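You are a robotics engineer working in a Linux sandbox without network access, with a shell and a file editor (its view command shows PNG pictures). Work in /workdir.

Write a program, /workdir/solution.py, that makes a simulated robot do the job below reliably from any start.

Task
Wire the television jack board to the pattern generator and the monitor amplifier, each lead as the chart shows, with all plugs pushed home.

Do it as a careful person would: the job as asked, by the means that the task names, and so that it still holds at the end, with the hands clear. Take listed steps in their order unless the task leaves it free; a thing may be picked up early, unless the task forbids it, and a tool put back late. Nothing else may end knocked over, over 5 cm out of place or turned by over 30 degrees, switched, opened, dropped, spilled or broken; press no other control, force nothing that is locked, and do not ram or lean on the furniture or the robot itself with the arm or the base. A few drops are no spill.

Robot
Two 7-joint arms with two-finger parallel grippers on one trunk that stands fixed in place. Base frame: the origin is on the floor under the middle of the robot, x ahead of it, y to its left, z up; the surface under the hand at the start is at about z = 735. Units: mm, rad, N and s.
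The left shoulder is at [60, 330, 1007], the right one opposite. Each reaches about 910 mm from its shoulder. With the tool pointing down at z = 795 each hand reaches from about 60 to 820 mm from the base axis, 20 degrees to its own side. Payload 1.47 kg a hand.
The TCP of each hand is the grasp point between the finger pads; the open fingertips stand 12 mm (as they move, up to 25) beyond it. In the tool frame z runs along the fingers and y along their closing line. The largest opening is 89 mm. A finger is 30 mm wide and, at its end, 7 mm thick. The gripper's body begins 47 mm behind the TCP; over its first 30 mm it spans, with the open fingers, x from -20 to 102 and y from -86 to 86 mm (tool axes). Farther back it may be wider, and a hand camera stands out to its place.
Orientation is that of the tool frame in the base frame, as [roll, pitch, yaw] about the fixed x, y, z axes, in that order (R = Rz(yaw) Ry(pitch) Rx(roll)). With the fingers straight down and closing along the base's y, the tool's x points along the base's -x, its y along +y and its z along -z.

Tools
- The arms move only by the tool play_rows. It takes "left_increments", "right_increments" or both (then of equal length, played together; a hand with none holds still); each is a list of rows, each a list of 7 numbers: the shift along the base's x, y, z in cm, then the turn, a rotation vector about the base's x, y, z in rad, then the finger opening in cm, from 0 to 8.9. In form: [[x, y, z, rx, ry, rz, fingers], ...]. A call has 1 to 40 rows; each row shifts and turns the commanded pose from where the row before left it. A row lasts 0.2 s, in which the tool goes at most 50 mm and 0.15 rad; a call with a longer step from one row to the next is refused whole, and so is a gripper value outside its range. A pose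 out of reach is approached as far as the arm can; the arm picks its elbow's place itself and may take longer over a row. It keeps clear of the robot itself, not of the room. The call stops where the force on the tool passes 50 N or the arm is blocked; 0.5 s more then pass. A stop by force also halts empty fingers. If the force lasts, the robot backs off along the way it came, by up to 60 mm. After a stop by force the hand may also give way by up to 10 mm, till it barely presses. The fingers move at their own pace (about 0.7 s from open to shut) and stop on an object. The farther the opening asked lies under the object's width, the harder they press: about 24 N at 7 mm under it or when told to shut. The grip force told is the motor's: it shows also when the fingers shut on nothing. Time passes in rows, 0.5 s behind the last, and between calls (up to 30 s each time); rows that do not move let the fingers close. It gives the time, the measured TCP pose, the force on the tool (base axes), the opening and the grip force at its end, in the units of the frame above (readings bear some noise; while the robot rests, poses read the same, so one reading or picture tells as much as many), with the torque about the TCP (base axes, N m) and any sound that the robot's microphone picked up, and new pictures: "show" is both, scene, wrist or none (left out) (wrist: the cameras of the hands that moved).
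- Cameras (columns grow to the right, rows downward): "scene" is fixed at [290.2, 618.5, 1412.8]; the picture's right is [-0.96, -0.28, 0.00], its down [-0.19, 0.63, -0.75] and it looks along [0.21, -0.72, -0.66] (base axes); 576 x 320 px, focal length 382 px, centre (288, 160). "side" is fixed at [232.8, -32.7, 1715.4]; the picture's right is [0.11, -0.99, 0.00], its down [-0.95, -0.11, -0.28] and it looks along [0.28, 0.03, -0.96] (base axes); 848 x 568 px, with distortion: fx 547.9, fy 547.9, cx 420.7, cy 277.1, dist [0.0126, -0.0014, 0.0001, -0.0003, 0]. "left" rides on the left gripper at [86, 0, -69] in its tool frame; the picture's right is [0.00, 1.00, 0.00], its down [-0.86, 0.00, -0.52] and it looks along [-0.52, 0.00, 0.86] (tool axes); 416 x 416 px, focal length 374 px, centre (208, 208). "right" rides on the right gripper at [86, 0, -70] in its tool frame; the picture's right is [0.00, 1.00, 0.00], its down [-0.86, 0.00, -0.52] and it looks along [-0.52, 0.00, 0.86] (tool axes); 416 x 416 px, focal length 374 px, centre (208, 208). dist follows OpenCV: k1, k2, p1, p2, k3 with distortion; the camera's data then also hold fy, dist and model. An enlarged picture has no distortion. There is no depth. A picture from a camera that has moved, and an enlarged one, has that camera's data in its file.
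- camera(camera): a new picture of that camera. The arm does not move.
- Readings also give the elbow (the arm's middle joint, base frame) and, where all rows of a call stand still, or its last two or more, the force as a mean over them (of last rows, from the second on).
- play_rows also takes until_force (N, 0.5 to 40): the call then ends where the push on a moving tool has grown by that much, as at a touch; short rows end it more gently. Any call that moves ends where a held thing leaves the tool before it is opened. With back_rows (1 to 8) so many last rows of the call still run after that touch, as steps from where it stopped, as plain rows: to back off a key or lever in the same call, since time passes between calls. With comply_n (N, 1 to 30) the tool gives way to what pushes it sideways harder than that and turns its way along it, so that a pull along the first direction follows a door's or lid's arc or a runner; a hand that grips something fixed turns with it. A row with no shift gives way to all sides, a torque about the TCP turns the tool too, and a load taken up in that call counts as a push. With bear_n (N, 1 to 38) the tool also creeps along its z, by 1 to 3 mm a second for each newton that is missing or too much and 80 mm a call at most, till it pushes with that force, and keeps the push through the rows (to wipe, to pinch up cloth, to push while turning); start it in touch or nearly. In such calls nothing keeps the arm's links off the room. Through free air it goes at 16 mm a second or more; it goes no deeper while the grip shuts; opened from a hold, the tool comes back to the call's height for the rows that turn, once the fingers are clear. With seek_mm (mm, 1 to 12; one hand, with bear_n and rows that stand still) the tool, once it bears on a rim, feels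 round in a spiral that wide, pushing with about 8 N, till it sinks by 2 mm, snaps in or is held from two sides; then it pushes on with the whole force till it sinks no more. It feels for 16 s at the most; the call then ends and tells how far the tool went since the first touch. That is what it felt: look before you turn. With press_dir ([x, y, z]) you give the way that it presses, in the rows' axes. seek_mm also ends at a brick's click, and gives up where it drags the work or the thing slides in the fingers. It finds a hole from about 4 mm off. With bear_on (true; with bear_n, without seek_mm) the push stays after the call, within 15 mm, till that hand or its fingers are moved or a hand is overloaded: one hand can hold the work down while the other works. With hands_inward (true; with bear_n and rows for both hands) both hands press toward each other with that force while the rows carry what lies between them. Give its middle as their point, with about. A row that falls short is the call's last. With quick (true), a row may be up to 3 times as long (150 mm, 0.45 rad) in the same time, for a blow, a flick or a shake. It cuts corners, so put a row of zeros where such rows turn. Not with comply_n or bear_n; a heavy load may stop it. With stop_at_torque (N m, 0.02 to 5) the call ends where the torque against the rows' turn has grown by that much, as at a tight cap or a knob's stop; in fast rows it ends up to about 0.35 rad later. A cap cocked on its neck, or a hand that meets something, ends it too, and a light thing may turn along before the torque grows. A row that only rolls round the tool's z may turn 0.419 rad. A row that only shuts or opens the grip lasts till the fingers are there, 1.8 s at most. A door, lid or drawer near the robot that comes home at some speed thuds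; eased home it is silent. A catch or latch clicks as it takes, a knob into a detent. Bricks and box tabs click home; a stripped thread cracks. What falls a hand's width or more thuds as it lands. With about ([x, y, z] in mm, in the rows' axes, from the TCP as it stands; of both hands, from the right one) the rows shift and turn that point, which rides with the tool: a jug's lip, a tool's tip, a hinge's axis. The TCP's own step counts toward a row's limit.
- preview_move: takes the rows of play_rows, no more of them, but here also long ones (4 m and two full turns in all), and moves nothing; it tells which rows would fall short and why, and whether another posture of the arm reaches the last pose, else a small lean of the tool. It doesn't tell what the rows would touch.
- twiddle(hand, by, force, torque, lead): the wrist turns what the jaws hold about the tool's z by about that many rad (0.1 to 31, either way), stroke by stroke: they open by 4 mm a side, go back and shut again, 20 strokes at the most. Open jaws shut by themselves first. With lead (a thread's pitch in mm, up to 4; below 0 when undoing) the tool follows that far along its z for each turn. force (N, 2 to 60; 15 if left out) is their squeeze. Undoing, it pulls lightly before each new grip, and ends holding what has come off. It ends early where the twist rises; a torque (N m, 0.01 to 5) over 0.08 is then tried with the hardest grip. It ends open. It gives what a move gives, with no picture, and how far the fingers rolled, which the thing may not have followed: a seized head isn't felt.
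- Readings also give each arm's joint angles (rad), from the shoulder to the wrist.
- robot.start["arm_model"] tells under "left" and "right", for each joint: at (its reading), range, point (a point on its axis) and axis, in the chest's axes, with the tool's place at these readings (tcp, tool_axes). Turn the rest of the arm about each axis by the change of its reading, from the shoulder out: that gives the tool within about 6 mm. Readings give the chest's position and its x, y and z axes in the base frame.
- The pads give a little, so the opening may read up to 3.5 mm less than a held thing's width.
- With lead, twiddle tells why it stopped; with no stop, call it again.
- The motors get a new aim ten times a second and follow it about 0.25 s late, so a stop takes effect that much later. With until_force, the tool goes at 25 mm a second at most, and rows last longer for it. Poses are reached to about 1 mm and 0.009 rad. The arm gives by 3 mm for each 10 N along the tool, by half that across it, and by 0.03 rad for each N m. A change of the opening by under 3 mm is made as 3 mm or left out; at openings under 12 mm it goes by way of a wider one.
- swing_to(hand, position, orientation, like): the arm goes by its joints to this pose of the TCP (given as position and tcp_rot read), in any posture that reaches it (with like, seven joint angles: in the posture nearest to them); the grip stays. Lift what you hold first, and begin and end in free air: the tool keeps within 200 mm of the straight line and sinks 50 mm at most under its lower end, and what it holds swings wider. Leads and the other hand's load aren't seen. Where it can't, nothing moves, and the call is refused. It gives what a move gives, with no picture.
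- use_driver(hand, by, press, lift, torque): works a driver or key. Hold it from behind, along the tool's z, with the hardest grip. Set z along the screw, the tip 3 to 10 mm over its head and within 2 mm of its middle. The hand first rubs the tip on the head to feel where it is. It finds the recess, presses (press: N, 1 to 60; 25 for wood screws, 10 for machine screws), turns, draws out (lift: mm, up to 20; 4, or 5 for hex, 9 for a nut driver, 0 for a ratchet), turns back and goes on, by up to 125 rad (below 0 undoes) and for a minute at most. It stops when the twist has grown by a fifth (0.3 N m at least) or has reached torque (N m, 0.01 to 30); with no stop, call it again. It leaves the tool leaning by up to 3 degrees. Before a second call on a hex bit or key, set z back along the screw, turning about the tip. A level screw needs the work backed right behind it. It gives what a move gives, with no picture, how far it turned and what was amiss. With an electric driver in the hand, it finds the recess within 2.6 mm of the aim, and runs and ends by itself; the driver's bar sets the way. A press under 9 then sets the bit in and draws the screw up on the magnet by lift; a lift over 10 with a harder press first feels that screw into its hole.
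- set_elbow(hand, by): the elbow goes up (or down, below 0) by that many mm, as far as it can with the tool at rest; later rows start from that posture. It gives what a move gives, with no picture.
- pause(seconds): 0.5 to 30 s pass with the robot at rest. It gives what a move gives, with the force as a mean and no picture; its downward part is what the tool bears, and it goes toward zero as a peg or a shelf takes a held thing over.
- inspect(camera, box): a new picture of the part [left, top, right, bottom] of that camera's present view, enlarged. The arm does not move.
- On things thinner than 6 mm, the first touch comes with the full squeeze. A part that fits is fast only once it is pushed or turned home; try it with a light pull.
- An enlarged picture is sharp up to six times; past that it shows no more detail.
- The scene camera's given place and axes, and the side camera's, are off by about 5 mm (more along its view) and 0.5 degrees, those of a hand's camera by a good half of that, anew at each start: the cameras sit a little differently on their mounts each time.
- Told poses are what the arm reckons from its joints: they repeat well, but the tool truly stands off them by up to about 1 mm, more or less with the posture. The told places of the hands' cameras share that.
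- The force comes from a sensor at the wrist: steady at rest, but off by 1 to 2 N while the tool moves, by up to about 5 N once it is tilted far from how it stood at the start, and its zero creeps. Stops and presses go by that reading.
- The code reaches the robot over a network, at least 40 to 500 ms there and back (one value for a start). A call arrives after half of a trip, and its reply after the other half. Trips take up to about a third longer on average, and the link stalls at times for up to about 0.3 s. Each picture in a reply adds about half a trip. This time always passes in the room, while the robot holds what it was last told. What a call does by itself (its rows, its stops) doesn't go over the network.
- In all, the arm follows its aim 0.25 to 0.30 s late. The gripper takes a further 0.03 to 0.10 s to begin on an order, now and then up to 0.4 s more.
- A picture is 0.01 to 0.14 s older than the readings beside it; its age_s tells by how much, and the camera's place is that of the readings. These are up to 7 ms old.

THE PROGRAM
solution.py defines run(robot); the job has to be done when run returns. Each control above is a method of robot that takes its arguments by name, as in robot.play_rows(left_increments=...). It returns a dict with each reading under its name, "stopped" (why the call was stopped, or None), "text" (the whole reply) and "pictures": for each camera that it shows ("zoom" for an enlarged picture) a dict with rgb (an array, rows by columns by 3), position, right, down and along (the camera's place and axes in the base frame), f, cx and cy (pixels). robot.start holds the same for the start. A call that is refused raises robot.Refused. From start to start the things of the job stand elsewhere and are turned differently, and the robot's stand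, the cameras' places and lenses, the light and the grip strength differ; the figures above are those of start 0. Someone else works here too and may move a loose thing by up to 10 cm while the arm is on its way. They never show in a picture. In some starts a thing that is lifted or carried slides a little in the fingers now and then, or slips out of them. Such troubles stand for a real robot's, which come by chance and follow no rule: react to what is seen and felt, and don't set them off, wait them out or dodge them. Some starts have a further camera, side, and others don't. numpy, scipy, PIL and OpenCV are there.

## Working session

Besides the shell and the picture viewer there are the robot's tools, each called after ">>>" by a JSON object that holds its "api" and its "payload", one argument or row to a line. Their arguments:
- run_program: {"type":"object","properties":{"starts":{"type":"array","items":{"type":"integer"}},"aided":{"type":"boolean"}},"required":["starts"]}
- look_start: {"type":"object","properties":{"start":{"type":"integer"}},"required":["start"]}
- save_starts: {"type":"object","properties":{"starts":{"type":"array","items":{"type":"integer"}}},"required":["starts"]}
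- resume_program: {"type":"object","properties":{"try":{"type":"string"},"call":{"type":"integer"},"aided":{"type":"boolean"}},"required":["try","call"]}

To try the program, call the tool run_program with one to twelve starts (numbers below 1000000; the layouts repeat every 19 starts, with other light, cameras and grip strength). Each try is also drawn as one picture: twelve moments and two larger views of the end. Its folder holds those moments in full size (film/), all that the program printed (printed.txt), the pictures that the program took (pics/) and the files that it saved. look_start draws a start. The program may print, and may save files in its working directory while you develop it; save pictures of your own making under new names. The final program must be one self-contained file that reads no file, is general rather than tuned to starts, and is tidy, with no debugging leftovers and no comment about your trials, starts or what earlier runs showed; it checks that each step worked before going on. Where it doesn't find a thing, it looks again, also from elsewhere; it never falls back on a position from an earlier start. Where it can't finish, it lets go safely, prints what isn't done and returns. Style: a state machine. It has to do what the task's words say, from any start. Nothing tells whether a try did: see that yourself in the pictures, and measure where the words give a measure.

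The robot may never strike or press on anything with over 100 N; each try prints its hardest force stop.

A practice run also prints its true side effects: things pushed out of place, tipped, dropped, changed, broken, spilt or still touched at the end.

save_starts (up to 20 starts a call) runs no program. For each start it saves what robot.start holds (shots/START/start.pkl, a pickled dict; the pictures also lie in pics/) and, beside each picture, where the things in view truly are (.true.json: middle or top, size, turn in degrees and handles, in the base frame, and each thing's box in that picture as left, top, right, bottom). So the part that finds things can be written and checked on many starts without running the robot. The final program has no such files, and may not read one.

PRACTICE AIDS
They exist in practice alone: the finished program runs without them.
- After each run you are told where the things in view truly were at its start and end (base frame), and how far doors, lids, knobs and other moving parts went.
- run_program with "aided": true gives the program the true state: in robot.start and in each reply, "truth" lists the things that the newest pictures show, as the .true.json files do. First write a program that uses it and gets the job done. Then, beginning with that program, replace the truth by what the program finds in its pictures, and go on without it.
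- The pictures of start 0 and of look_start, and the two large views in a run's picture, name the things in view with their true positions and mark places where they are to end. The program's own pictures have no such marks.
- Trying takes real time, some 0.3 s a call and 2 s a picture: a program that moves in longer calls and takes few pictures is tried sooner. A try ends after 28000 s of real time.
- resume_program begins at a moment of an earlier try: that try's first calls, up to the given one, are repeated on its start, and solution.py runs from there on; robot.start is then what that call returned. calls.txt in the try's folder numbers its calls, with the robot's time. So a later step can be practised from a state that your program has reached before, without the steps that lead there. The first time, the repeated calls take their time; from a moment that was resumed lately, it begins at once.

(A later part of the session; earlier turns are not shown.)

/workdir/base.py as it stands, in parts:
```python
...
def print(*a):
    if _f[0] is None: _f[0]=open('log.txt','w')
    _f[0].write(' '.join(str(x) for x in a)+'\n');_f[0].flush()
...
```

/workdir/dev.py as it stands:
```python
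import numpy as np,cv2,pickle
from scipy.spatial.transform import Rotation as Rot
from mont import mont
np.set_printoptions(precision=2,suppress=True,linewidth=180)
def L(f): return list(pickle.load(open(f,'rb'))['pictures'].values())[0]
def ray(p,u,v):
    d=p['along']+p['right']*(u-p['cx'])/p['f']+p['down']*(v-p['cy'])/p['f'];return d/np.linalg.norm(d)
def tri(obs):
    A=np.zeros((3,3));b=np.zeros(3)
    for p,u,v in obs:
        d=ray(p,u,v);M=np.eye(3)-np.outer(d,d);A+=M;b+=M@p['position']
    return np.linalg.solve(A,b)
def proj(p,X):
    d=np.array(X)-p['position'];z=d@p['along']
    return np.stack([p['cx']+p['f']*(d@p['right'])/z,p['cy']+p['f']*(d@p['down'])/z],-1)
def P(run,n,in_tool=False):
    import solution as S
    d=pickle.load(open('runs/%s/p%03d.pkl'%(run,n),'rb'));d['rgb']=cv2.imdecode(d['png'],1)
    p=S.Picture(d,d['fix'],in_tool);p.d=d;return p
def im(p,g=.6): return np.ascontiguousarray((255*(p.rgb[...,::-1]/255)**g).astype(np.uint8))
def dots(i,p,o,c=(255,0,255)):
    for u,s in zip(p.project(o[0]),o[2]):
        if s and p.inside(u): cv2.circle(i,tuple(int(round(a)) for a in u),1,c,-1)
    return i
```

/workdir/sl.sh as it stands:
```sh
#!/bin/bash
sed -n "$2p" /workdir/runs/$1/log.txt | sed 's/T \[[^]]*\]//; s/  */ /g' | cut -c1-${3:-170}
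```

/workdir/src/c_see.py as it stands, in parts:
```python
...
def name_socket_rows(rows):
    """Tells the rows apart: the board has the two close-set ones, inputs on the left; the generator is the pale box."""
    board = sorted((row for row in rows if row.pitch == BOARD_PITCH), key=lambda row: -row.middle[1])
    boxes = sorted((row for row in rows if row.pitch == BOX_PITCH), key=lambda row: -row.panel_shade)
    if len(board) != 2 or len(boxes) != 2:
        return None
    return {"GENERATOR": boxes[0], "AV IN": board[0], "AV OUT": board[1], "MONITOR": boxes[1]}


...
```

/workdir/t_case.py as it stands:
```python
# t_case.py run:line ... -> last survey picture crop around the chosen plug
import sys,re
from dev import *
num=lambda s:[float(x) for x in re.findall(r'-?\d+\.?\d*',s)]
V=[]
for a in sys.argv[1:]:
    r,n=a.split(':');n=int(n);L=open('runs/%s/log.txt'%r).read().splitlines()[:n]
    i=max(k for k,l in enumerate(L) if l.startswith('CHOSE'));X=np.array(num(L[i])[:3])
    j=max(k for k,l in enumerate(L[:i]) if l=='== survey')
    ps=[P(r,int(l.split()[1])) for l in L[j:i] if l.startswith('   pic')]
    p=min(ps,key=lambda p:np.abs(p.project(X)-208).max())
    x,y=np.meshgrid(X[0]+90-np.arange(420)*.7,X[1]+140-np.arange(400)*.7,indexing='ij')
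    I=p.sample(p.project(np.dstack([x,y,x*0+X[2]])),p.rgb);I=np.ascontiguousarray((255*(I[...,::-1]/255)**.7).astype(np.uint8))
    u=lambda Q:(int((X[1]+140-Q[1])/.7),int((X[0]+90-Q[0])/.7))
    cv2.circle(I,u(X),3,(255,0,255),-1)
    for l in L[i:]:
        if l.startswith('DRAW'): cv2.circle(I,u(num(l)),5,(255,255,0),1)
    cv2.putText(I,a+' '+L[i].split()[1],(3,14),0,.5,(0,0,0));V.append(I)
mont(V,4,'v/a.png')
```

```bash
cd /workdir; python3 rep.py 015 30 | cut -c1-170
```

```text
015_start19 grip 24.9 Fmax 21 picks 15 lay 3 draw 0 snap 12 pop 0 press 0 judge 7.4..7.7 q0.82 q lying 0.67 held 0.75 ahead 0.86 calib 0.95
015_start20 grip 27.9 Fmax 20 picks 15 lay 3 draw 0 snap 12 pop 0 press 0 judge 7.2..7.5 q0.81 q lying 0.68 held 0.79 ahead 0.93 calib 0.77
015_start21 grip 27.9 Fmax 21 picks 36 lay 5 draw 1 snap 10 pop 2 press 0 judge -5.0..7.5 q0.01 q lying 0.23 held 0.78 ahead 0.85 calib 0.79
     935 DRAW left [479.29  87.72 752.63] 0.66
     971 r t=778.6 [612.1  88.5 837. ] [-43.7   0{'heard': 'pop'}
     980 r t=790.9 [ 552.2   11.8 1008.9] [-0.2  {'heard': 'pop'}
     981 SETBACK the right hand did not get to its place
     985 r t=792.1 [ 551.7   15.9 1026.8] [ 0.3 -{'heard': 'thud'}
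     986 SETBACK the right hand did not get to its place
     1133 SETBACK the plug is not where it was seen
     1170 SETBACK the plug is not where it was seen
     1256 SETBACK the left hand did not get to its place
     1260 SETBACK the left hand did not get to its place
     1298 SETBACK the plug is not where it was seen
     1335 SETBACK the plug is not where it was seen
     1372 SETBACK the plug is not where it was seen
     1409 SETBACK the plug is not where it was seen
     1446 SETBACK the plug is not where it was seen
     1483 SETBACK the plug is not where it was seen
     1520 SETBACK the plug is not where it was seen
     1557 SETBACK the plug is not where it was seen
     1594 SETBACK the plug is not where it was seen
     1631 SETBACK the plug is not where it was seen
     1669 SETBACK the left hand did not get to its place
     1706 SETBACK the plug is not where it was seen
     1743 SETBACK the plug is not where it was seen
     1780 SETBACK the plug is not where it was seen
     1817 SETBACK the plug is not where it was seen
     1854 SETBACK the plug is not where it was seen
     1891 SETBACK the plug is not where it was seen
     1928 SETBACK the plug is not where it was seen
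     1965 SETBACK the plug is not where it was seen
015_start31 grip 25.9 Fmax 21 picks 19 lay 3 draw 10 snap 13 pop 1 press 0 judge 6.8..7.5 q0.23 q lying 0.44 held 0.79 ahead 0.83 calib 0.87
     883 DRAW left [426.48 -20.02 752.21] 0.74
     917 SETBACK something lies under the fingers
     944 SETBACK something lies under the fingers
     959 DRAW right [439.57  -6.06 752.21] 0.50
     1064 DRAW right [ 493.87 -103.36  752.21] 0.00
     1086 DRAW right [ 484.86 -104.36  752.21] 0.00
     1108 DRAW right [ 470.39 -104.26  752.21] 0.00
     1130 DRAW right [ 494.95 -103.17  752.21] 0.00
     1176 SETBACK the plug is not where it was seen
     1205 DRAW right [ 481.02 -103.17  752.21] 0.00
     1244 DRAW right [ 500.38 -103.26  752.21] 0.00
     1267 DRAW right [ 506.99 -102.27  752.21] 0.00
     1289 DRAW right [ 459.77 -104.38  752.21] 0.08
     1327 r t=1342.2 [466.5 -65.6 838.7] [-166.2  {'heard': 'pop'}
015_start32 grip 27.9 Fmax 21 picks 13 lay 2 draw 31 snap 11 pop 1 press 2 judge -0.4..7.5 q0.53 q lying 0.62 held 0.76 ahead 0.88 calib 0.96
     902 DRAW right [551.82  -6.15 752.16] -0.84
     924 DRAW left [426.66 -14.52 752.16] 0.71
     937 l t=782.1 [ 451.2   79.5 1017.4] [-0.1 -{'heard': 'pop'}
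     1070 PRESSED ('AV OUT', 'L') (False, np.False_)
     1095 PRESSED ('AV OUT', 'L') (False, np.False_)
     1167 DRAW right [473.1  -97.57 752.16] 0.00
     1205 DRAW right [498.05 -94.44 752.16] -0.03
     1233 DRAW right [514.9  -93.23 752.16] -0.10
     1255 DRAW right [496.92 -92.52 752.16] -0.03
     1293 DRAW right [509.89 -93.34 752.16] -0.03
     1332 DRAW right [455.91 -95.19 752.16] 0.12
     1354 DRAW right [484.83 -91.69 752.16] 0.00
     1381 DRAW right [509.25 -88.47 752.16] -0.03
     1388 SETBACK the fingers did not close on the cord alone
     1409 DRAW right [485.2  -88.94 752.16] 0.05
     1447 DRAW right [486.35 -88.83 752.16] 0.05
     1485 DRAW left [502.64 -87.64 752.16] -0.03
     1508 DRAW left [495.53 -87.58 752.16] 0.00
     1546 DRAW right [443.69 -93.97 752.16] 0.20
     1583 DRAW right [455.   -89.51 752.16] 0.20
     1610 DRAW left [490.68 -85.17 752.16] -0.03
     1637 DRAW right [527.39 -85.17 752.16] -0.33
     1643 SETBACK the fingers did not close on the cord alone
     1664 DRAW right [524.92 -89.25 752.16] -0.33
     1686 DRAW right [448.54 -89.29 752.16] 0.23
     1708 DRAW left [482.81 -82.77 752.16] -0.07
     1746 DRAW left [456.92 -85.1  752.16] 0.27
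     1784 DRAW right [442.4  -87.11 752.16] 0.35
     1811 DRAW left [502.07 -80.03 752.16] -0.18
015_start34 grip 27.9 Fmax 21 picks 15 lay 3 draw 0 snap 13 pop 1 press 0 judge 7.1..7.6 q0.69 q lying 0.64 held 0.75 ahead 0.86 calib 0.94
     939 r t=910.4 [624.9  62.8 786.8] [-52.8   0{'heard': 'pop'}
015_start35 grip 27.9 Fmax 21 picks 14 lay 4 draw 1 snap 10 pop 2 press 0 judge -4.2..8.3 q0.08 q lying 0.59 held 0.71 ahead 0.85 calib 0.88
     933 DRAW left [477.19  36.13 752.73] 0.66
     970 r t=943.8 [610.6  35.6 837.1] [-44.4   0{'heard': 'pop'}
     980 r t=958.1 [ 574.2  -20.  1022.4] [-0.1 -{'heard': 'pop'}
015_start36 grip 27.9 Fmax 20 picks 17 lay 4 draw 2 snap 11 pop 2 press 0 judge -5.0..9.1 q0.17 q lying 0.61 held 0.72 ahead 0.90 calib 0.91
     1057 DRAW left [480.11  90.62 752.84] 0.66
     1068 l t=954.7 [ 498.7  183.8 1017.6] [ 0.1 -{'heard': 'pop'}
     1239 DRAW right [604.33 -11.82 752.84] 0.47
     1242 r t=1096.3 [603.9 -11.9 789.6] [26.6 -0.{'heard': 'pop'}
     1246 SETBACK the fingers did not close on the cord alone
     1319 SETBACK something lies under the fingers
     1364 SETBACK something lies under the fingers
```

View /workdir/runs/015_start35/film.png

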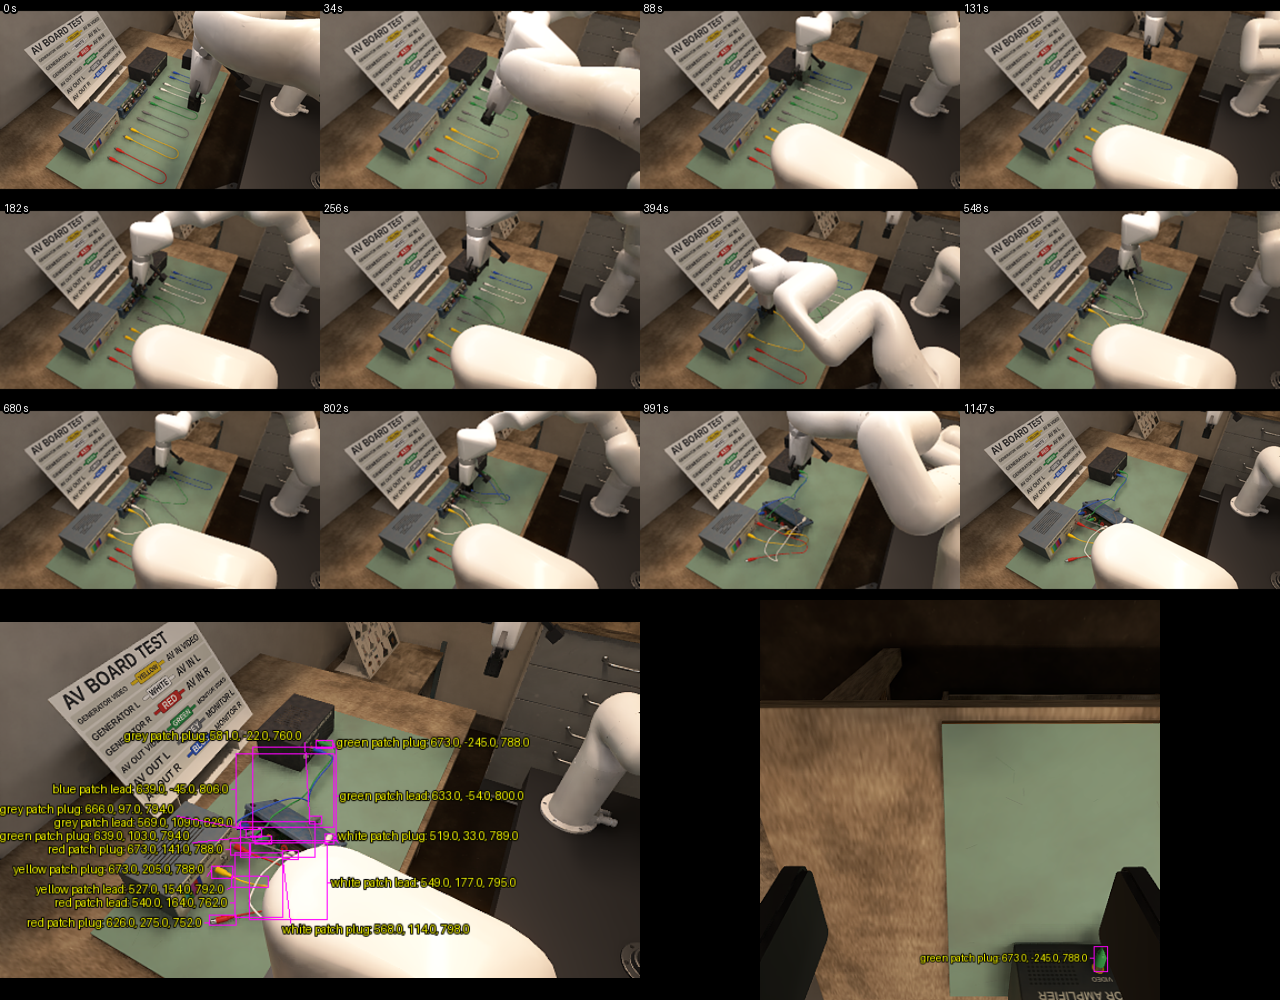

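```bash
cd /workdir && for s in 19 21 31 32 34 35 36; do echo "== $s"; grep -n "^CHOSE" runs/015_start$s/log.txt | head -17 | sed -E "s/CHOSE //; s/\[ *([-0-9]+)[.0-9]* +([-0-9]+)[.0-9]* +[0-9.]+ *\]/\1,\2/g; s/[(')]//g; s/np.float64//; s/GENERATOR/GEN/; s/MONITOR/MON/; s/24.0, False 0.00//; s/left/l/g; s/right/r/g" | tr '\n' ';' ; echo; done; ./sl.sh 015_start35 925,985 150
```

```text
== 19
137:green 524,-53 AV OUT, VIDEO 567,-42 r  [l, r];205:grey 524,13 AV OUT, L 567,-70 r  [r, l];287:yellow 525,164 GEN, VIDEO 568,204 l  [l];355:grey 524,57 None 568,0 l  [];388:yellow 525,120 AV IN, VIDEO 568,57 l  [l, r];457:white 524,-160 AV IN, L 568,29 r  [l, r];527:white 513,-198 GEN, L 568,172 r  [l];560:white 519,-133 GEN, L 568,172 l  [l];631:green 524,-97 MON, VIDEO 567,-245 r  [r];701:blue 525,-267 MON, R 567,-213 r  [r];781:blue 524,-312 AV OUT, R 567,-98 r  [r, l];863:red 526,229 GEN, R 568,140 l  [l];934:grey 531,10 MON, L 567,-181 r 31.0, False 1.64 [r];969:grey 497,-12 MON, L 567,-181 r  [r];1042:red 526,273 AV IN, R 568,1 l  [r, l];
== 21
123:green 626,-3 AV OUT, VIDEO 667,7 l  [r, l];204:grey 623,62 AV OUT, L 667,-20 r  [r];272:yellow 625,213 GEN, VIDEO 668,255 l  [l];338:grey 624,106 None 667,50 l  [];371:yellow 626,169 AV IN, VIDEO 667,107 l  [l];438:white 624,-111 AV IN, L 667,79 r  [l];472:white 574,-82 AV IN, L 667,79 l  [l];540:white 617,-151 GEN, L 668,223 r  [l];574:white 595,-85 GEN, L 668,223 l  [l];644:green 625,-46 MON, VIDEO 667,-195 r  [r];722:blue 625,-218 MON, R 667,-163 r  [r];792:blue 626,-263 AV OUT, R 667,-48 r  [r];862:red 626,278 GEN, R 668,191 l  [l];930:grey 633,63 MON, L 667,-131 l 207.6, False 10.71 [r];952:grey 626,74 MON, L 667,-131 r 38.0, False 1.78 [r];1120:white 548,22 AV IN, L 667,79 l 24.0, True 2.00 [l];1157:white 547,22 AV IN, L 667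,79 l 24.0, True 2.00 [l];
== 31
123:green 574,-104 AV OUT, VIDEO 618,-93 r  [r];191:grey 571,-39 AV OUT, L 618,-121 r  [r];263:yellow 575,112 GEN, VIDEO 618,154 l  [l];330:grey 571,5 None 618,-50 r  [];365:yellow 576,67 AV IN, VIDEO 618,7 l  [r, l];435:white 573,-212 AV IN, L 618,-20 r  [l, r];504:white 568,-253 GEN, L 618,122 r  [l];538:white 518,-184 GEN, L 618,122 l  [l];606:green 574,-149 MON, VIDEO 618,-296 r  [r];674:blue 573,-319 MON, R 618,-264 r  [r];742:blue 573,-363 AV OUT, R 618,-149 r  [r];810:red 576,176 GEN, R 618,90 l  [l];878:grey 581,-40 MON, L 618,-232 l 207.6, False 11.26 [r];900:grey 574,-33 MON, L 618,-232 r 31.0, False 1.64 [r];927:grey 577,-29 MON, L 618,-232 r 38.0, False 1.78 [r];954:grey 585,-30 MON, L 618,-232 r 183.6, False 9.90 [r];976:red 576,221 AV IN, R 618,-48 l  [r, l];
== 32
123:green 574,-102 AV OUT, VIDEO 617,-92 r  [r];190:grey 571,-38 AV OUT, L 617,-120 r  [r];272:yellow 573,113 GEN, VIDEO 617,154 l  [l];340:grey 573,5 None 617,-50 r  [];373:yellow 574,69 AV IN, VIDEO 617,7 l  [r, l];442:white 575,-210 AV IN, L 617,-20 r  [l, r];511:white 570,-251 GEN, L 617,122 r  [l];545:white 517,-183 GEN, L 617,122 l  [l];616:green 577,-147 MON, VIDEO 617,-295 r  [r];687:blue 575,-318 MON, R 617,-263 r  [r];758:blue 576,-364 AV OUT, R 617,-148 r  [r];826:red 574,176 GEN, R 617,90 l  [l];897:grey 580,-40 MON, L 617,-231 r 63.6, False 26.12 [r];919:grey 580,-35 MON, L 617,-231 l 207.6, False 10.23 [r];948:red 575,221 AV IN, R 617,-48 l  [l, r];1162:grey 636,-112 MON, L 617,-231 r 183.6, False 8.24 [r];1200:grey 625,-112 MON, L 617,-231 r 147.6, False 8.24 [r];
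== 34
123:green 624,-3 AV OUT, VIDEO 667,8 l  [r, l];205:grey 624,61 AV OUT, L 667,-20 r  [r];275:yellow 627,213 GEN, VIDEO 667,254 l  [l];345:grey 625,105 None 667,49 l  [];377:yellow 627,169 AV IN, VIDEO 667,107 l  [l];449:white 623,-110 AV IN, L 667,79 r  [l];482:white 560,-78 AV IN, L 667,79 l  [l];552:white 614,-149 GEN, L 667,222 r  [l];585:white 595,-87 GEN, L 667,222 l  [l];650:green 625,-46 MON, VIDEO 667,-195 r  [r];718:blue 625,-218 MON, R 667,-163 r  [r];785:blue 624,-263 AV OUT, R 667,-48 r  [r];854:red 627,277 GEN, R 667,190 l  [l];922:grey 630,58 MON, L 667,-131 r  [r];1041:red 627,321 AV IN, R 667,51 l  [l];
== 35
123:green 625,-54 AV OUT, VIDEO 667,-42 r  [r];193:yellow 624,164 GEN, VIDEO 667,204 l  [l];261:grey 622,12 AV OUT, L 667,-70 r  [r];326:grey 623,56 None 667,0 l  [];359:yellow 625,119 AV IN, VIDEO 667,57 l  [l];427:white 625,-161 AV IN, L 667,29 r  [l];460:white 560,-128 AV IN, L 667,29 l  [l];541:white 614,-200 GEN, L 667,172 r  [l];574:white 567,-134 GEN, L 667,172 l  [l];654:green 626,-98 MON, VIDEO 666,-245 r  [r];723:blue 626,-269 MON, R 666,-213 r  [r];791:blue 625,-313 AV OUT, R 667,-98 r  [r];860:red 625,227 GEN, R 667,140 l  [l];928:grey 631,13 MON, L 666,-181 l 207.6, False 11.08 [r];950:grey 624,23 MON, L 666,-181 r 38.0, False 1.78 [r];1102:grey 584,-25 AV OUT, L 667,-70 r  [r];
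== 36
125:green 625,1 AV OUT, VIDEO 665,12 l  [r, l];205:grey 621,66 AV OUT, L 665,-15 r  [l, r];271:yellow 623,218 GEN, VIDEO 664,259 l  [l];339:grey 617,111 None 665,55 l  [];372:yellow 623,173 AV IN, VIDEO 665,112 l  [l];442:white 625,-106 AV IN, L 665,84 r  [l];475:white 562,-72 AV IN, L 665,84 l  [l];546:white 615,-145 GEN, L 664,227 r  [l];580:white 608,-81 GEN, L 664,227 l  [l];651:green 625,-41 MON, VIDEO 666,-190 r  [r];719:blue 627,-214 MON, R 666,-158 r 31.0, False 1.64 [r];753:blue 610,-219 MON, R 666,-158 r  [r];834:blue 627,-258 AV OUT, R 666,-43 r  [r];904:red 623,282 GEN, R 664,195 l  [l];984:red 623,327 AV IN, R 665,56 l  [l];1052:grey 627,68 MON, L 666,-126 l 195.6, False 9.43 [r];1234:blue 670,-7 AV OUT, R 666,-43 r 87.6, False 7.76 [r];
 pic 159
loose red 626 272 0 0.99 | grey 631 13 -48 0.90
== choose
CHOSE grey [631.29 13.46 752.73] ('MONITOR', 'L') [ 666.99 -181.8 746.93] left (np.float64(207.6), False) 11.08 ['right']
r t=886.8 [ 329.6 -429.9 1020.6] [-0.1 0. 0. ] F [0.2 0.2 0.1] w 88.90 0.10 
l t=888.6 [ 574.3 36.3 1016.9] [-0. 0.2 -0.3] F [0.3 1.3 0.4] w 88.90 0.10 
swing left 889.60 [ 574.12 36.06 1016.77] [0.267, 0.433, 0.337, 1.351, -0.134, 1.382, -2.543] None
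== draw_out
DRAW left [477.19 36.13 752.73] 0.66
l t=892.1 [476.7 36.4 877.6] [37.8 -0.2 0.4] F [0.2 1.5 0.3] w 88.90 0.10 
l t=893.5 [477.3 35.6 877.5] [38. -0.2 -0.1] F [0.4 1.5 0.3] w 19.60 0.00 
l t=896.3 [477.2 36.9 790.9] [38.1 0.3 0.1] F [0.2 1.4 0.2] w 19.60 0.10 
l t=899.4 [477. 36.7 772.2] [38.1 0.3 0.1] F [-0.1 1.3 1. ] w 19.60 0.00 stopped in row 11 (left hand): the force on the tool changed by as much as wa
l t=900.8 [477.1 36.6 772.2] [38.1 0.3 0. ] F [0.2 1.1 0.5] w 2.40 27.90 
l t=902.6 [477.3 36.4 782. ] [38.1 0.3 0. ] F [0.2 1.2 0.3] w 2.40 28.20 
l t=907.3 [456.1 37.1 782.5] [38.1 0.3 -0.1] F [2.3 0.5 0.6] w 2.40 28.50 stopped in row 20 (left hand): the force on the tool changed by as much as w
l t=908.8 [455.7 38.3 782.4] [38.1 0.3 -0.1] F [0. 1.5 0.4] w 20.30 0.10 
== survey
l t=910.8 [455.6 38.9 862.1] [38.1 0.3 0.1] F [0.3 1.4 0.4] w 20.30 0.10 
l t=913.2 [ 502.8 129. 1016.6] [-0.2 0. -0.2] F [0.1 1.3 0.2] w 88.90 0.00 
 pic 160
r t=916.5 [ 501.3 -169.6 1016.5] [-0. 0. 0.] F [-0.1 0.1 0.3] w 88.90 0.10 
 pic 161
loose red 626 272 0 0.99 | grey 624 23 -42 0.82
== choose
CHOSE grey [624.29 23.46 752.73] ('MONITOR', 'L') [ 666.99 -181.8 746.93] right (38.0, False) 1.78 ['right']
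l t=920.7 [ 329.6 430.1 1020.1] [-0.2 0. -0.2] F [0.3 1.4 0.3] w 88.90 0.00 
r t=922.9 [ 549. 17.8 1017. ] [-0. 0. 0.] F [0.1 0.1 0.3] w 88.90 0.00 
swing right 925.20 [ 549.06 18.08 1017.31] [0.318, 0.476, 0.422, 1.3, -0.192, 1.407, -2.412] None
spot [605.82 -8.22 752.73]
== pick
r t=927.7 [631.7 -6.7 876.6] [-42. 0.1 0. ] F [ 0.2 -0.2 0.4] w 88.90 0.00 
 pic 162
r t=929.7 [599.5 43.6 876.8] [-42. 0.1 0. ] F [-0.1 0.3 0.1] w 88.90 0.00 
 pic 163
 fits [0.49 0.21 0.35 0.4 0.5 0.59 0.59 0.49] [ 0.05 -0.62 -0.48 -0.3 -0.15 0.02 0.02 0.06]
turn [5.236, -1.571] [0.433, 0.75, 0.264, 1.244, -0.192, 1.171, -1.707]
lying [624. 22.62 752.44] [-0.29 -0.84 -0.29] -44.73 1.18 0.59
r t=932.2 [611.2 35.4 876.9] [-45. 0. 0.1] F [ 0.2 0.2 -0.1] w 19.60 0.00 
r t=935.0 [609.7 36.3 789.3] [-44.5 0. 0.1] F [-0.4 0.3 0.3] w 19.60 0.10 
r t=936.0 [611. 35.7 790.5] [-44.5 0. 0.1] F [0. 0.1 0. ] w 19.60 0.10 
r t=939.3 [610.6 36. 771.6] [-44.5 0. 0.1] F [ 0. -0.2 1. ] w 19.60 0.10 stopped in row 11 (right hand): the force on the tool changed by as much as w
touch 0.61
r t=940.3 [610.6 36. 772.6] [-44.5 0. 0.1] F [0.7 0.2 0.3] w 19.60 0.00 
r t=941.8 [610.8 36. 772.6] [-44.4 0. 0.1] F [1.4 0.7 0.3] w 12.90 28.10 
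r t=943.8 [610.6 35.6 837.1] [-44.4 0.1 -0. ] F [ 2.7 0.1 -4.8] w 12.90 28.60 {'heard': 'pop'}
== lay_down
r t=946.2 [587. -6.9 838.7] [ 0. -0.2 -0.1] F [ 2.5 1.9 -2.3] w 12.90 27.50 
r t=948.4 [586.4 -9.8 790.9] [-0.4 0.1 0.1] F [ 0.2 -0.2 0.2] w 12.90 27.60 
r t=949.5 [586.8 -8. 790.8] [-0.3 0.2 0.1] F [0. 0.4 0.4] w 12.90 27.90 
r t=952.5 [587.6 -7.8 772.5] [-0.4 0.1 0.1] F [0.1 0.3 1.1] w 12.90 28.30 stopped in row 11 (right hand): the force on the tool changed by as much as 
r t=953.9 [587.6 -7.8 772.5] [-0.4 0.1 0.1] F [0.1 0.3 0.6] w 19.90 0.10 
== survey
== check_plugs
r t=956.1 [586.9 -7.9 859.1] [-0.3 0.5 -0. ] F [ 2.3 1.8 -5.1] w 20.30 0.90 
r t=958.1 [ 574.2 -20. 1022.4] [-0.1 -0.5 0.1] F [0.1 0.1 0.8] w 88.90 0.00 {'heard': 'pop'}
swing right 959.20 [ 574.16 -20.12 1017.31] [0.194, 0.487, 0.492, 1.299, -0.227, 1.414, -2.466] None
r t=961.4 [659.2 -42.8 861.5] [ 0.3 -0.1 -0. ] F [0. 0.1 0.7] w 88.90 0.00 
 pic 164
flange [-3.72 -2.61 0. ] 0.00
JUDGE ('AV OUT', 'VIDEO') -4.22 0.13
```

```bash
cd /workdir && python3 t_case.py 015_start35:934 015_start35:970 015_start21:936 015_start21:970 015_start31:884 015_start32:903 015_start32:925 015_start36:1058 015_start34:939 015_start31:917 015_start31:960 015_start36:1240
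```

```text
(no output)
```

View /workdir/v/a.png

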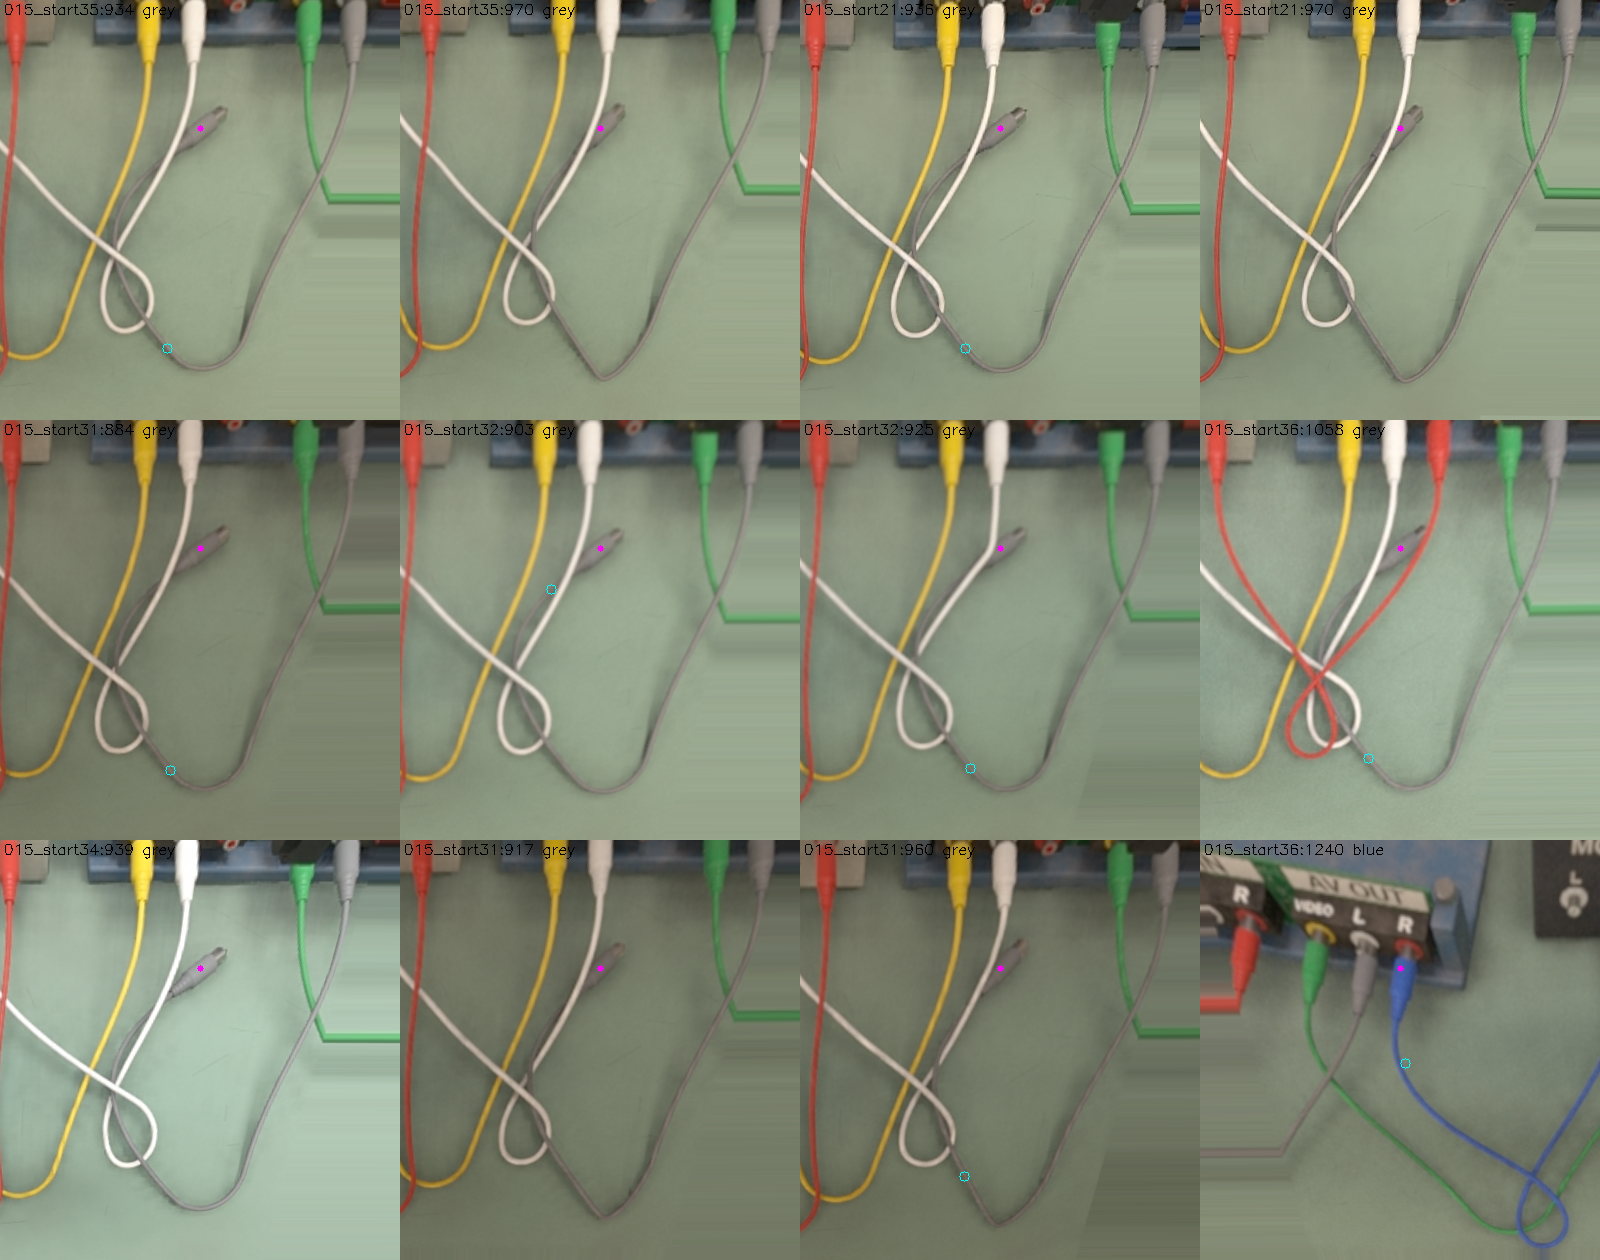

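```bash
cd /workdir && grep -n -E " (94[0-9]|95[0-9])\.[0-9]" runs/015_start35/calls.txt | cut -c1-120 | head -20; ./sl.sh 015_start32 924,940 140; grep -n -E " (77[5-9]|78[0-3])\.[0-9]" runs/015_start32/calls.txt | cut -c1-100; cat src/x3.py
```

```text
600:600 940.3 s play_rows
601:601 941.8 s play_rows
602:602 943.8 s play_rows
603:603 946.2 s play_rows
604:604 948.4 s play_rows
605:605 949.5 s play_rows
606:606 952.5 s play_rows
607:607 953.9 s play_rows
608:608 956.1 s play_rows
609:609 958.1 s play_rows
610:610 959.2 s swing_to
DRAW left [426.66 -14.52 752.16] 0.71
l t=760.9 [426.8 -13.3 876.4] [40.7 0. 0.1] F [ 0.5 -0.7 0.3] w 88.50 0.00 
l t=762.1 [426.7 -15. 876.5] [40.7 0. 0.1] F [ 0.6 -1.4 0.2] w 19.90 0.00 
l t=764.7 [426.4 -13.7 789.8] [40.2 0.1 -0.5] F [ 0.7 -1.2 0.5] w 19.90 0.10 
l t=765.5 [426.2 -14.9 791. ] [40.8 0.1 0.3] F [ 0.8 -0.7 0.7] w 19.90 0.10 
l t=766.4 [427.5 -14.9 790. ] [40.8 0.1 0.2] F [ 0.4 -0.7 0.4] w 19.90 0.10 
l t=769.4 [427.5 -15.5 771.5] [40.8 0.1 0.2] F [ 0.6 -1.1 0.2] w 19.90 0.00 stopped in row 11 (left hand): the force on the tool changed by 
l t=770.6 [427.6 -15.6 771.5] [40.8 0.1 0.2] F [ 0.7 -0.9 0.6] w 2.80 28.00 
l t=772.2 [427.1 -14.3 781.4] [40.8 0.1 0.2] F [ 1. -0.8 0.1] w 2.80 28.10 
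l t=776.6 [406.2 -14.2 782. ] [40.9 -0. 0.1] F [ 2.6 -2. 1. ] w 2.80 27.90 stopped in row 19 (left hand): the force on the tool changed by a
l t=777.9 [405.6 -12.8 781.4] [40.9 0.1 0.1] F [ 0.8 -1.1 0.6] w 19.60 0.10 
== survey
l t=779.9 [405.9 -13.4 860.6] [40.9 -0. 0.1] F [ 1.7 -1.2 0.3] w 19.90 0.40 
l t=782.1 [ 451.2 79.5 1017.4] [-0.1 -0.3 -0.1] F [ 0.5 -0.8 0.4] w 88.80 0.10 {'heard': 'pop'}
 pic 158
r t=784.7 [ 452.1 -221. 1016.4] [-0.1 0.1 -0.1] F [ 0.9 -1.5 -0.6] w 88.80 0.00 
 pic 159
579:579 776.6 s play_rows
580:580 777.9 s play_rows
581:581 779.9 s play_rows
582:582 782.1 s play_rows
583:583 782.2 s camera

def run(robot):
    J=Job(robot);A,B=J.arms
    def pv(a,p,yaw):
        t=Rotation.from_matrix(tool_rotation(yaw)@a.rotation.T).as_rotvec()
        return robot.preview_move(**{a.hand+'_increments':[[*((np.array(p)-a.position)/10),*t,8.9]]})
    for a,b in ((B,A),(A,B)):
        J.park(b);s=a.side
        a.move(np.array([500,120*s,1016.]),tool_rotation())
        if s<0:
            for p,y in (([610,24,876],0),([610,84,876],0),([700,200,876],0),([500,-200,800],1.3)):
                r=pv(a,p,y);log(p,y,{k:v for k,v in r.items() if k!='pictures'})
        for z in (770,876):
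            for x in (470,520,570,620,670):
                o=''
                for y in range(-300,301,20):
                    r=pv(a,[x,y*s,z],0);o+='.' if 'short' in r['text'] and 'no row' not in r['text'].lower() else '#'
                log(a.hand,z,x,o)
    J.park(A);B.move(np.array([610,24,876.]),tool_rotation());B.shift([0,60,0]);log(B.reply['text'])
```

```bash
cd /workdir && cp solution.py keep_015.py && cat > solution.py <<'EOF'
import numpy as np, cv2
def run(robot):
    s=robot.start
    h='right' if s['right_position'][2]<s['left_position'][2] else 'left'
    V=[]
    def snap():
        r=robot.camera(camera=h); V.append(np.asarray(r['pictures'][h]['rgb'])[...,::-1]); print(r[h+'_position'],r[h+'_wrist_force'],r[h+'_grip_width'])
    def play(rows,**k): return robot.play_rows(**{h+'_increments':rows},**k)
    snap()
    play([[0,0,-0.3,0,0,0,2.0]]*8); snap()
    play([[0,0,0,0,0,0,5.0]]*4); snap()
    play([[0,0,0,0,0,0,8.9]]*4); snap()
    cv2.imwrite('probe.png',np.hstack(V))
EOF
```

```text
(no output)
```

>>> {"api": "resume_program", "payload": {
  "try": "015_start35",
  "call": 608
}}

```text
start 35: the program crashed; ended at 957 s after 1 calls; force stops 0; side effects: av white lead is still touched; picture: runs/016_start35/film.png
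truly, at the start (base frame, mm): yellow patch lead middle [498.0, 142.0, 748.0]; yellow patch plug middle [623.0, 164.0, 752.0], turned -90.0 degrees; yellow patch plug middle [623.0, 120.0, 752.0], turned -90.0 degrees; white patch lead middle [498.0, -182.0, 748.0]; white patch plug middle [622.0, -160.0, 752.0], turned -90.0 degrees; white patch plug middle [622.0, -204.0, 752.0], turned -90.0 degrees; red patch lead middle [498.0, 250.0, 748.0]; red patch plug middle [623.0, 272.0, 752.0], turned -90.0 degrees; red patch plug middle [623.0, 228.0, 752.0], turned -90.0 degrees; green patch lead middle [498.0, -74.0, 748.0]; green patch plug middle [622.0, -52.0, 752.0], turned -90.0 degrees; green patch plug middle [622.0, -96.0, 752.0], turned -90.0 degrees; grey patch lead middle [498.0, 34.0, 748.0]; grey patch plug middle [623.0, 56.0, 752.0], turned -90.0 degrees; grey patch plug middle [622.0, 12.0, 752.0], turned -90.0 degrees; blue patch lead middle [498.0, -290.0, 748.0]
truly, at the end (base frame, mm): yellow patch lead middle [555.0, 133.0, 766.0]; yellow patch plug middle [673.0, 205.0, 788.0], turned -90.0 degrees; yellow patch plug middle [673.0, 58.0, 788.0], turned -90.0 degrees; white patch lead middle [599.0, 62.0, 830.0]; white patch plug middle [674.0, 30.0, 784.0], turned -89.0 degrees; white patch plug middle [673.0, 173.0, 788.0], turned -90.0 degrees; red patch lead middle [531.0, 189.0, 762.0]; red patch plug middle [623.0, 272.0, 752.0], turned -90.0 degrees; red patch plug middle [673.0, 141.0, 788.0], turned -90.0 degrees; green patch lead middle [561.0, -142.0, 766.0]; green patch plug middle [673.0, -42.0, 788.0], turned -90.0 degrees; green patch plug middle [673.0, -245.0, 788.0], turned -90.0 degrees; grey patch lead middle [537.0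, -3.0, 758.0]; grey patch plug middle [614.0, -9.0, 752.0], turned -112.0 degrees; grey patch plug middle [673.0, -70.0, 788.0], turned -90.0 degrees; blue patch lead middle [560.0, -157.0, 768.0]
Traceback (most recent call last):
  File "solution.py", line 9, in run
    snap()
    ~~~~^^
  File "solution.py", line 7, in snap
    r=robot.camera(camera=h); V.append(np.asarray(r['pictures'][h]['rgb'])[...,::-1]); print(r[h+'_position'],r[h+'_wrist_force'],r[h+'_grip_width'])
                                                                                             ~^^^^^^^^^^^^^^^
KeyError: 'right_position'
```

>>> {"api": "resume_program", "payload": {
  "try": "015_start32",
  "call": 581
}}

```text
start 32: the program crashed; ended at 780 s after 1 calls; force stops 0; side effects: av grey lead is still touched; picture: runs/017_start32/film.png
truly, at the start (base frame, mm): yellow patch lead middle [448.0, 92.0, 748.0]; yellow patch plug middle [573.0, 114.0, 752.0], turned -90.0 degrees; yellow patch plug middle [573.0, 70.0, 752.0], turned -90.0 degrees; white patch lead middle [448.0, -232.0, 748.0]; white patch plug middle [572.0, -210.0, 752.0], turned -90.0 degrees; white patch plug middle [572.0, -254.0, 752.0], turned -90.0 degrees; red patch lead middle [448.0, 200.0, 748.0]; red patch plug middle [573.0, 222.0, 752.0], turned -90.0 degrees; red patch plug middle [573.0, 178.0, 752.0], turned -90.0 degrees; green patch lead middle [448.0, -124.0, 748.0]; green patch plug middle [572.0, -102.0, 752.0], turned -90.0 degrees; green patch plug middle [572.0, -146.0, 752.0], turned -90.0 degrees; grey patch lead middle [448.0, -16.0, 748.0]; grey patch plug middle [572.0, 6.0, 752.0], turned -90.0 degrees; grey patch plug middle [572.0, -38.0, 752.0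], turned -90.0 degrees; blue patch lead middle [448.0, -340.0, 748.0]
truly, at the end (base frame, mm): yellow patch lead middle [505.0, 84.0, 766.0]; yellow patch plug middle [623.0, 155.0, 788.0], turned -90.0 degrees; yellow patch plug middle [623.0, 8.0, 788.0], turned -90.0 degrees; white patch lead middle [517.0, 37.0, 775.0]; white patch plug middle [623.0, -20.0, 788.0], turned -90.0 degrees; white patch plug middle [623.0, 123.0, 788.0], turned -90.0 degrees; red patch lead middle [480.0, 141.0, 759.0]; red patch plug middle [573.0, 222.0, 752.0], turned -89.0 degrees; red patch plug middle [623.0, 91.0, 788.0], turned -90.0 degrees; green patch lead middle [511.0, -192.0, 766.0]; green patch plug middle [623.0, -92.0, 788.0], turned -90.0 degrees; green patch plug middle [623.0, -295.0, 788.0], turned -90.0 degrees; grey patch lead middle [482.0, -43.0, 804.0]; grey patch plug middle [561.0, -9.0, 754.0], turned -114.0 degrees; grey patch plug middle [623.0, -120.0, 788.0], turned -90.0 degrees; blue patch lead middle [510.0, -208.0, 768.0]
Traceback (most recent call last):
  File "solution.py", line 9, in run
    snap()
    ~~~~^^
  File "solution.py", line 7, in snap
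    r=robot.camera(camera=h); V.append(np.asarray(r['pictures'][h]['rgb'])[...,::-1]); print(r[h+'_position'],r[h+'_wrist_force'],r[h+'_grip_width'])
                                                                                             ~^^^^^^^^^^^^^^^
KeyError: 'left_position'
```

```bash
cd /workdir && cat > solution.py <<'EOF'
import numpy as np, cv2
def run(robot):
    s=robot.start
    h='right' if s['right_position'][2]<s['left_position'][2] else 'left'
    V=[]
    def snap():
        r=robot.camera(camera=h); V.append((255*(np.asarray(r['pictures'][h]['rgb'])[...,::-1]/255)**.6).astype(np.uint8))
    def play(rows,**k):
        r=robot.play_rows(**{h+'_increments':rows},**k); print(r[h+'_position'],r[h+'_wrist_force'],r[h+'_grip_width'])
    snap()
    play([[0,0,-0.3,0,0,0,2.0]]*8); snap()
    play([[0,0,0,0,0,0,5.0]]*4); snap()
    play([[0,0,0,0,0,0,8.9]]*4); snap()
    cv2.imwrite('probe.png',np.hstack(V))
EOF
```

```text
(no output)
```

>>> {"api": "resume_program", "payload": {
  "try": "015_start35",
  "call": 608
}}

```text
start 35: the program ran to its end; ended at 964 s after 7 calls; force stops 0; side effects: av white lead is still touched; picture: runs/018_start35/film.png
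truly, at the start (base frame, mm): yellow patch lead middle [498.0, 142.0, 748.0]; yellow patch plug middle [623.0, 164.0, 752.0], turned -90.0 degrees; yellow patch plug middle [623.0, 120.0, 752.0], turned -90.0 degrees; white patch lead middle [498.0, -182.0, 748.0]; white patch plug middle [622.0, -160.0, 752.0], turned -90.0 degrees; white patch plug middle [622.0, -204.0, 752.0], turned -90.0 degrees; red patch lead middle [498.0, 250.0, 748.0]; red patch plug middle [623.0, 272.0, 752.0], turned -90.0 degrees; red patch plug middle [623.0, 228.0, 752.0], turned -90.0 degrees; green patch lead middle [498.0, -74.0, 748.0]; green patch plug middle [622.0, -52.0, 752.0], turned -90.0 degrees; green patch plug middle [622.0, -96.0, 752.0], turned -90.0 degrees; grey patch lead middle [498.0, 34.0, 748.0]; grey patch plug middle [623.0, 56.0, 752.0], turned -90.0 degrees; grey patch plug middle [622.0, 12.0, 752.0], turned -90.0 degrees; blue patch lead middle [498.0, -290.0, 748.0]
truly, at the end (base frame, mm): yellow patch lead middle [555.0, 133.0, 766.0]; yellow patch plug middle [673.0, 205.0, 788.0], turned -90.0 degrees; yellow patch plug middle [673.0, 58.0, 788.0], turned -90.0 degrees; white patch lead middle [595.0, 79.0, 815.0]; white patch plug middle [674.0, 30.0, 784.0], turned -89.0 degrees; white patch plug middle [673.0, 173.0, 788.0], turned -90.0 degrees; red patch lead middle [531.0, 188.0, 758.0]; red patch plug middle [623.0, 272.0, 752.0], turned -90.0 degrees; red patch plug middle [673.0, 141.0, 788.0], turned -90.0 degrees; green patch lead middle [561.0, -142.0, 766.0]; green patch plug middle [673.0, -42.0, 788.0], turned -90.0 degrees; green patch plug middle [673.0, -245.0, 788.0], turned -90.0 degrees; grey patch lead middle [537.0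, -3.0, 758.0]; grey patch plug middle [614.0, -9.0, 752.0], turned -112.0 degrees; grey patch plug middle [673.0, -70.0, 788.0], turned -90.0 degrees; blue patch lead middle [560.0, -157.0, 768.0]
[587.0, -7.7, 837.4] [-0.1, 0.3, 0.6] 19.9
[587.0, -7.6, 837.8] [0.1, 0.4, 0.5] 50.0
[587.0, -7.6, 837.7] [0.0, 0.4, 0.5] 88.9
```

>>> {"api": "resume_program", "payload": {
  "try": "015_start32",
  "call": 581
}}

```text
start 32: the program ran to its end; ended at 786 s after 7 calls; force stops 0; side effects: none; picture: runs/019_start32/film.png
truly, at the start (base frame, mm): yellow patch lead middle [448.0, 92.0, 748.0]; yellow patch plug middle [573.0, 114.0, 752.0], turned -90.0 degrees; yellow patch plug middle [573.0, 70.0, 752.0], turned -90.0 degrees; white patch lead middle [448.0, -232.0, 748.0]; white patch plug middle [572.0, -210.0, 752.0], turned -90.0 degrees; white patch plug middle [572.0, -254.0, 752.0], turned -90.0 degrees; red patch lead middle [448.0, 200.0, 748.0]; red patch plug middle [573.0, 222.0, 752.0], turned -90.0 degrees; red patch plug middle [573.0, 178.0, 752.0], turned -90.0 degrees; green patch lead middle [448.0, -124.0, 748.0]; green patch plug middle [572.0, -102.0, 752.0], turned -90.0 degrees; green patch plug middle [572.0, -146.0, 752.0], turned -90.0 degrees; grey patch lead middle [448.0, -16.0, 748.0]; grey patch plug middle [572.0, 6.0, 752.0], turned -90.0 degrees; grey patch plug middle [572.0, -38.0, 752.0], turned -90.0 degrees; blue patch lead middle [448.0, -340.0, 748.0]
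truly, at the end (base frame, mm): yellow patch lead middle [505.0, 84.0, 765.0]; yellow patch plug middle [623.0, 155.0, 788.0], turned -90.0 degrees; yellow patch plug middle [623.0, 8.0, 788.0], turned -90.0 degrees; white patch lead middle [518.0, 38.0, 765.0]; white patch plug middle [623.0, -20.0, 788.0], turned -90.0 degrees; white patch plug middle [623.0, 123.0, 788.0], turned -90.0 degrees; red patch lead middle [480.0, 141.0, 758.0]; red patch plug middle [573.0, 222.0, 752.0], turned -89.0 degrees; red patch plug middle [623.0, 91.0, 788.0], turned -90.0 degrees; green patch lead middle [511.0, -192.0, 766.0]; green patch plug middle [623.0, -92.0, 788.0], turned -90.0 degrees; green patch plug middle [623.0, -295.0, 788.0], turned -90.0 degrees; grey patch lead middle [479.0, -53.0, 761.0]; grey patch plug middle [561.0, -8.0, 752.0], turned -128.0 degrees; grey patch plug middle [623.0, -120.0, 788.0], turned -90.0 degrees; blue patch lead middle [510.0, -208.0, 768.0]
[406.2, -12.5, 837.0] [0.6, -1.0, 0.0] 19.6
[406.1, -12.5, 836.8] [0.6, -0.6, 0.1] 49.6
[406.1, -12.5, 836.8] [0.5, -0.6, -0.1] 88.8
```

```bash
cd /workdir && python3 -c "
import cv2,numpy as np,glob
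cv2.imwrite('v/a.png',np.vstack([cv2.imread(f) for f in sorted(glob.glob('runs/01[89]*/probe.png'))]))"
```

```text
(no output)
```

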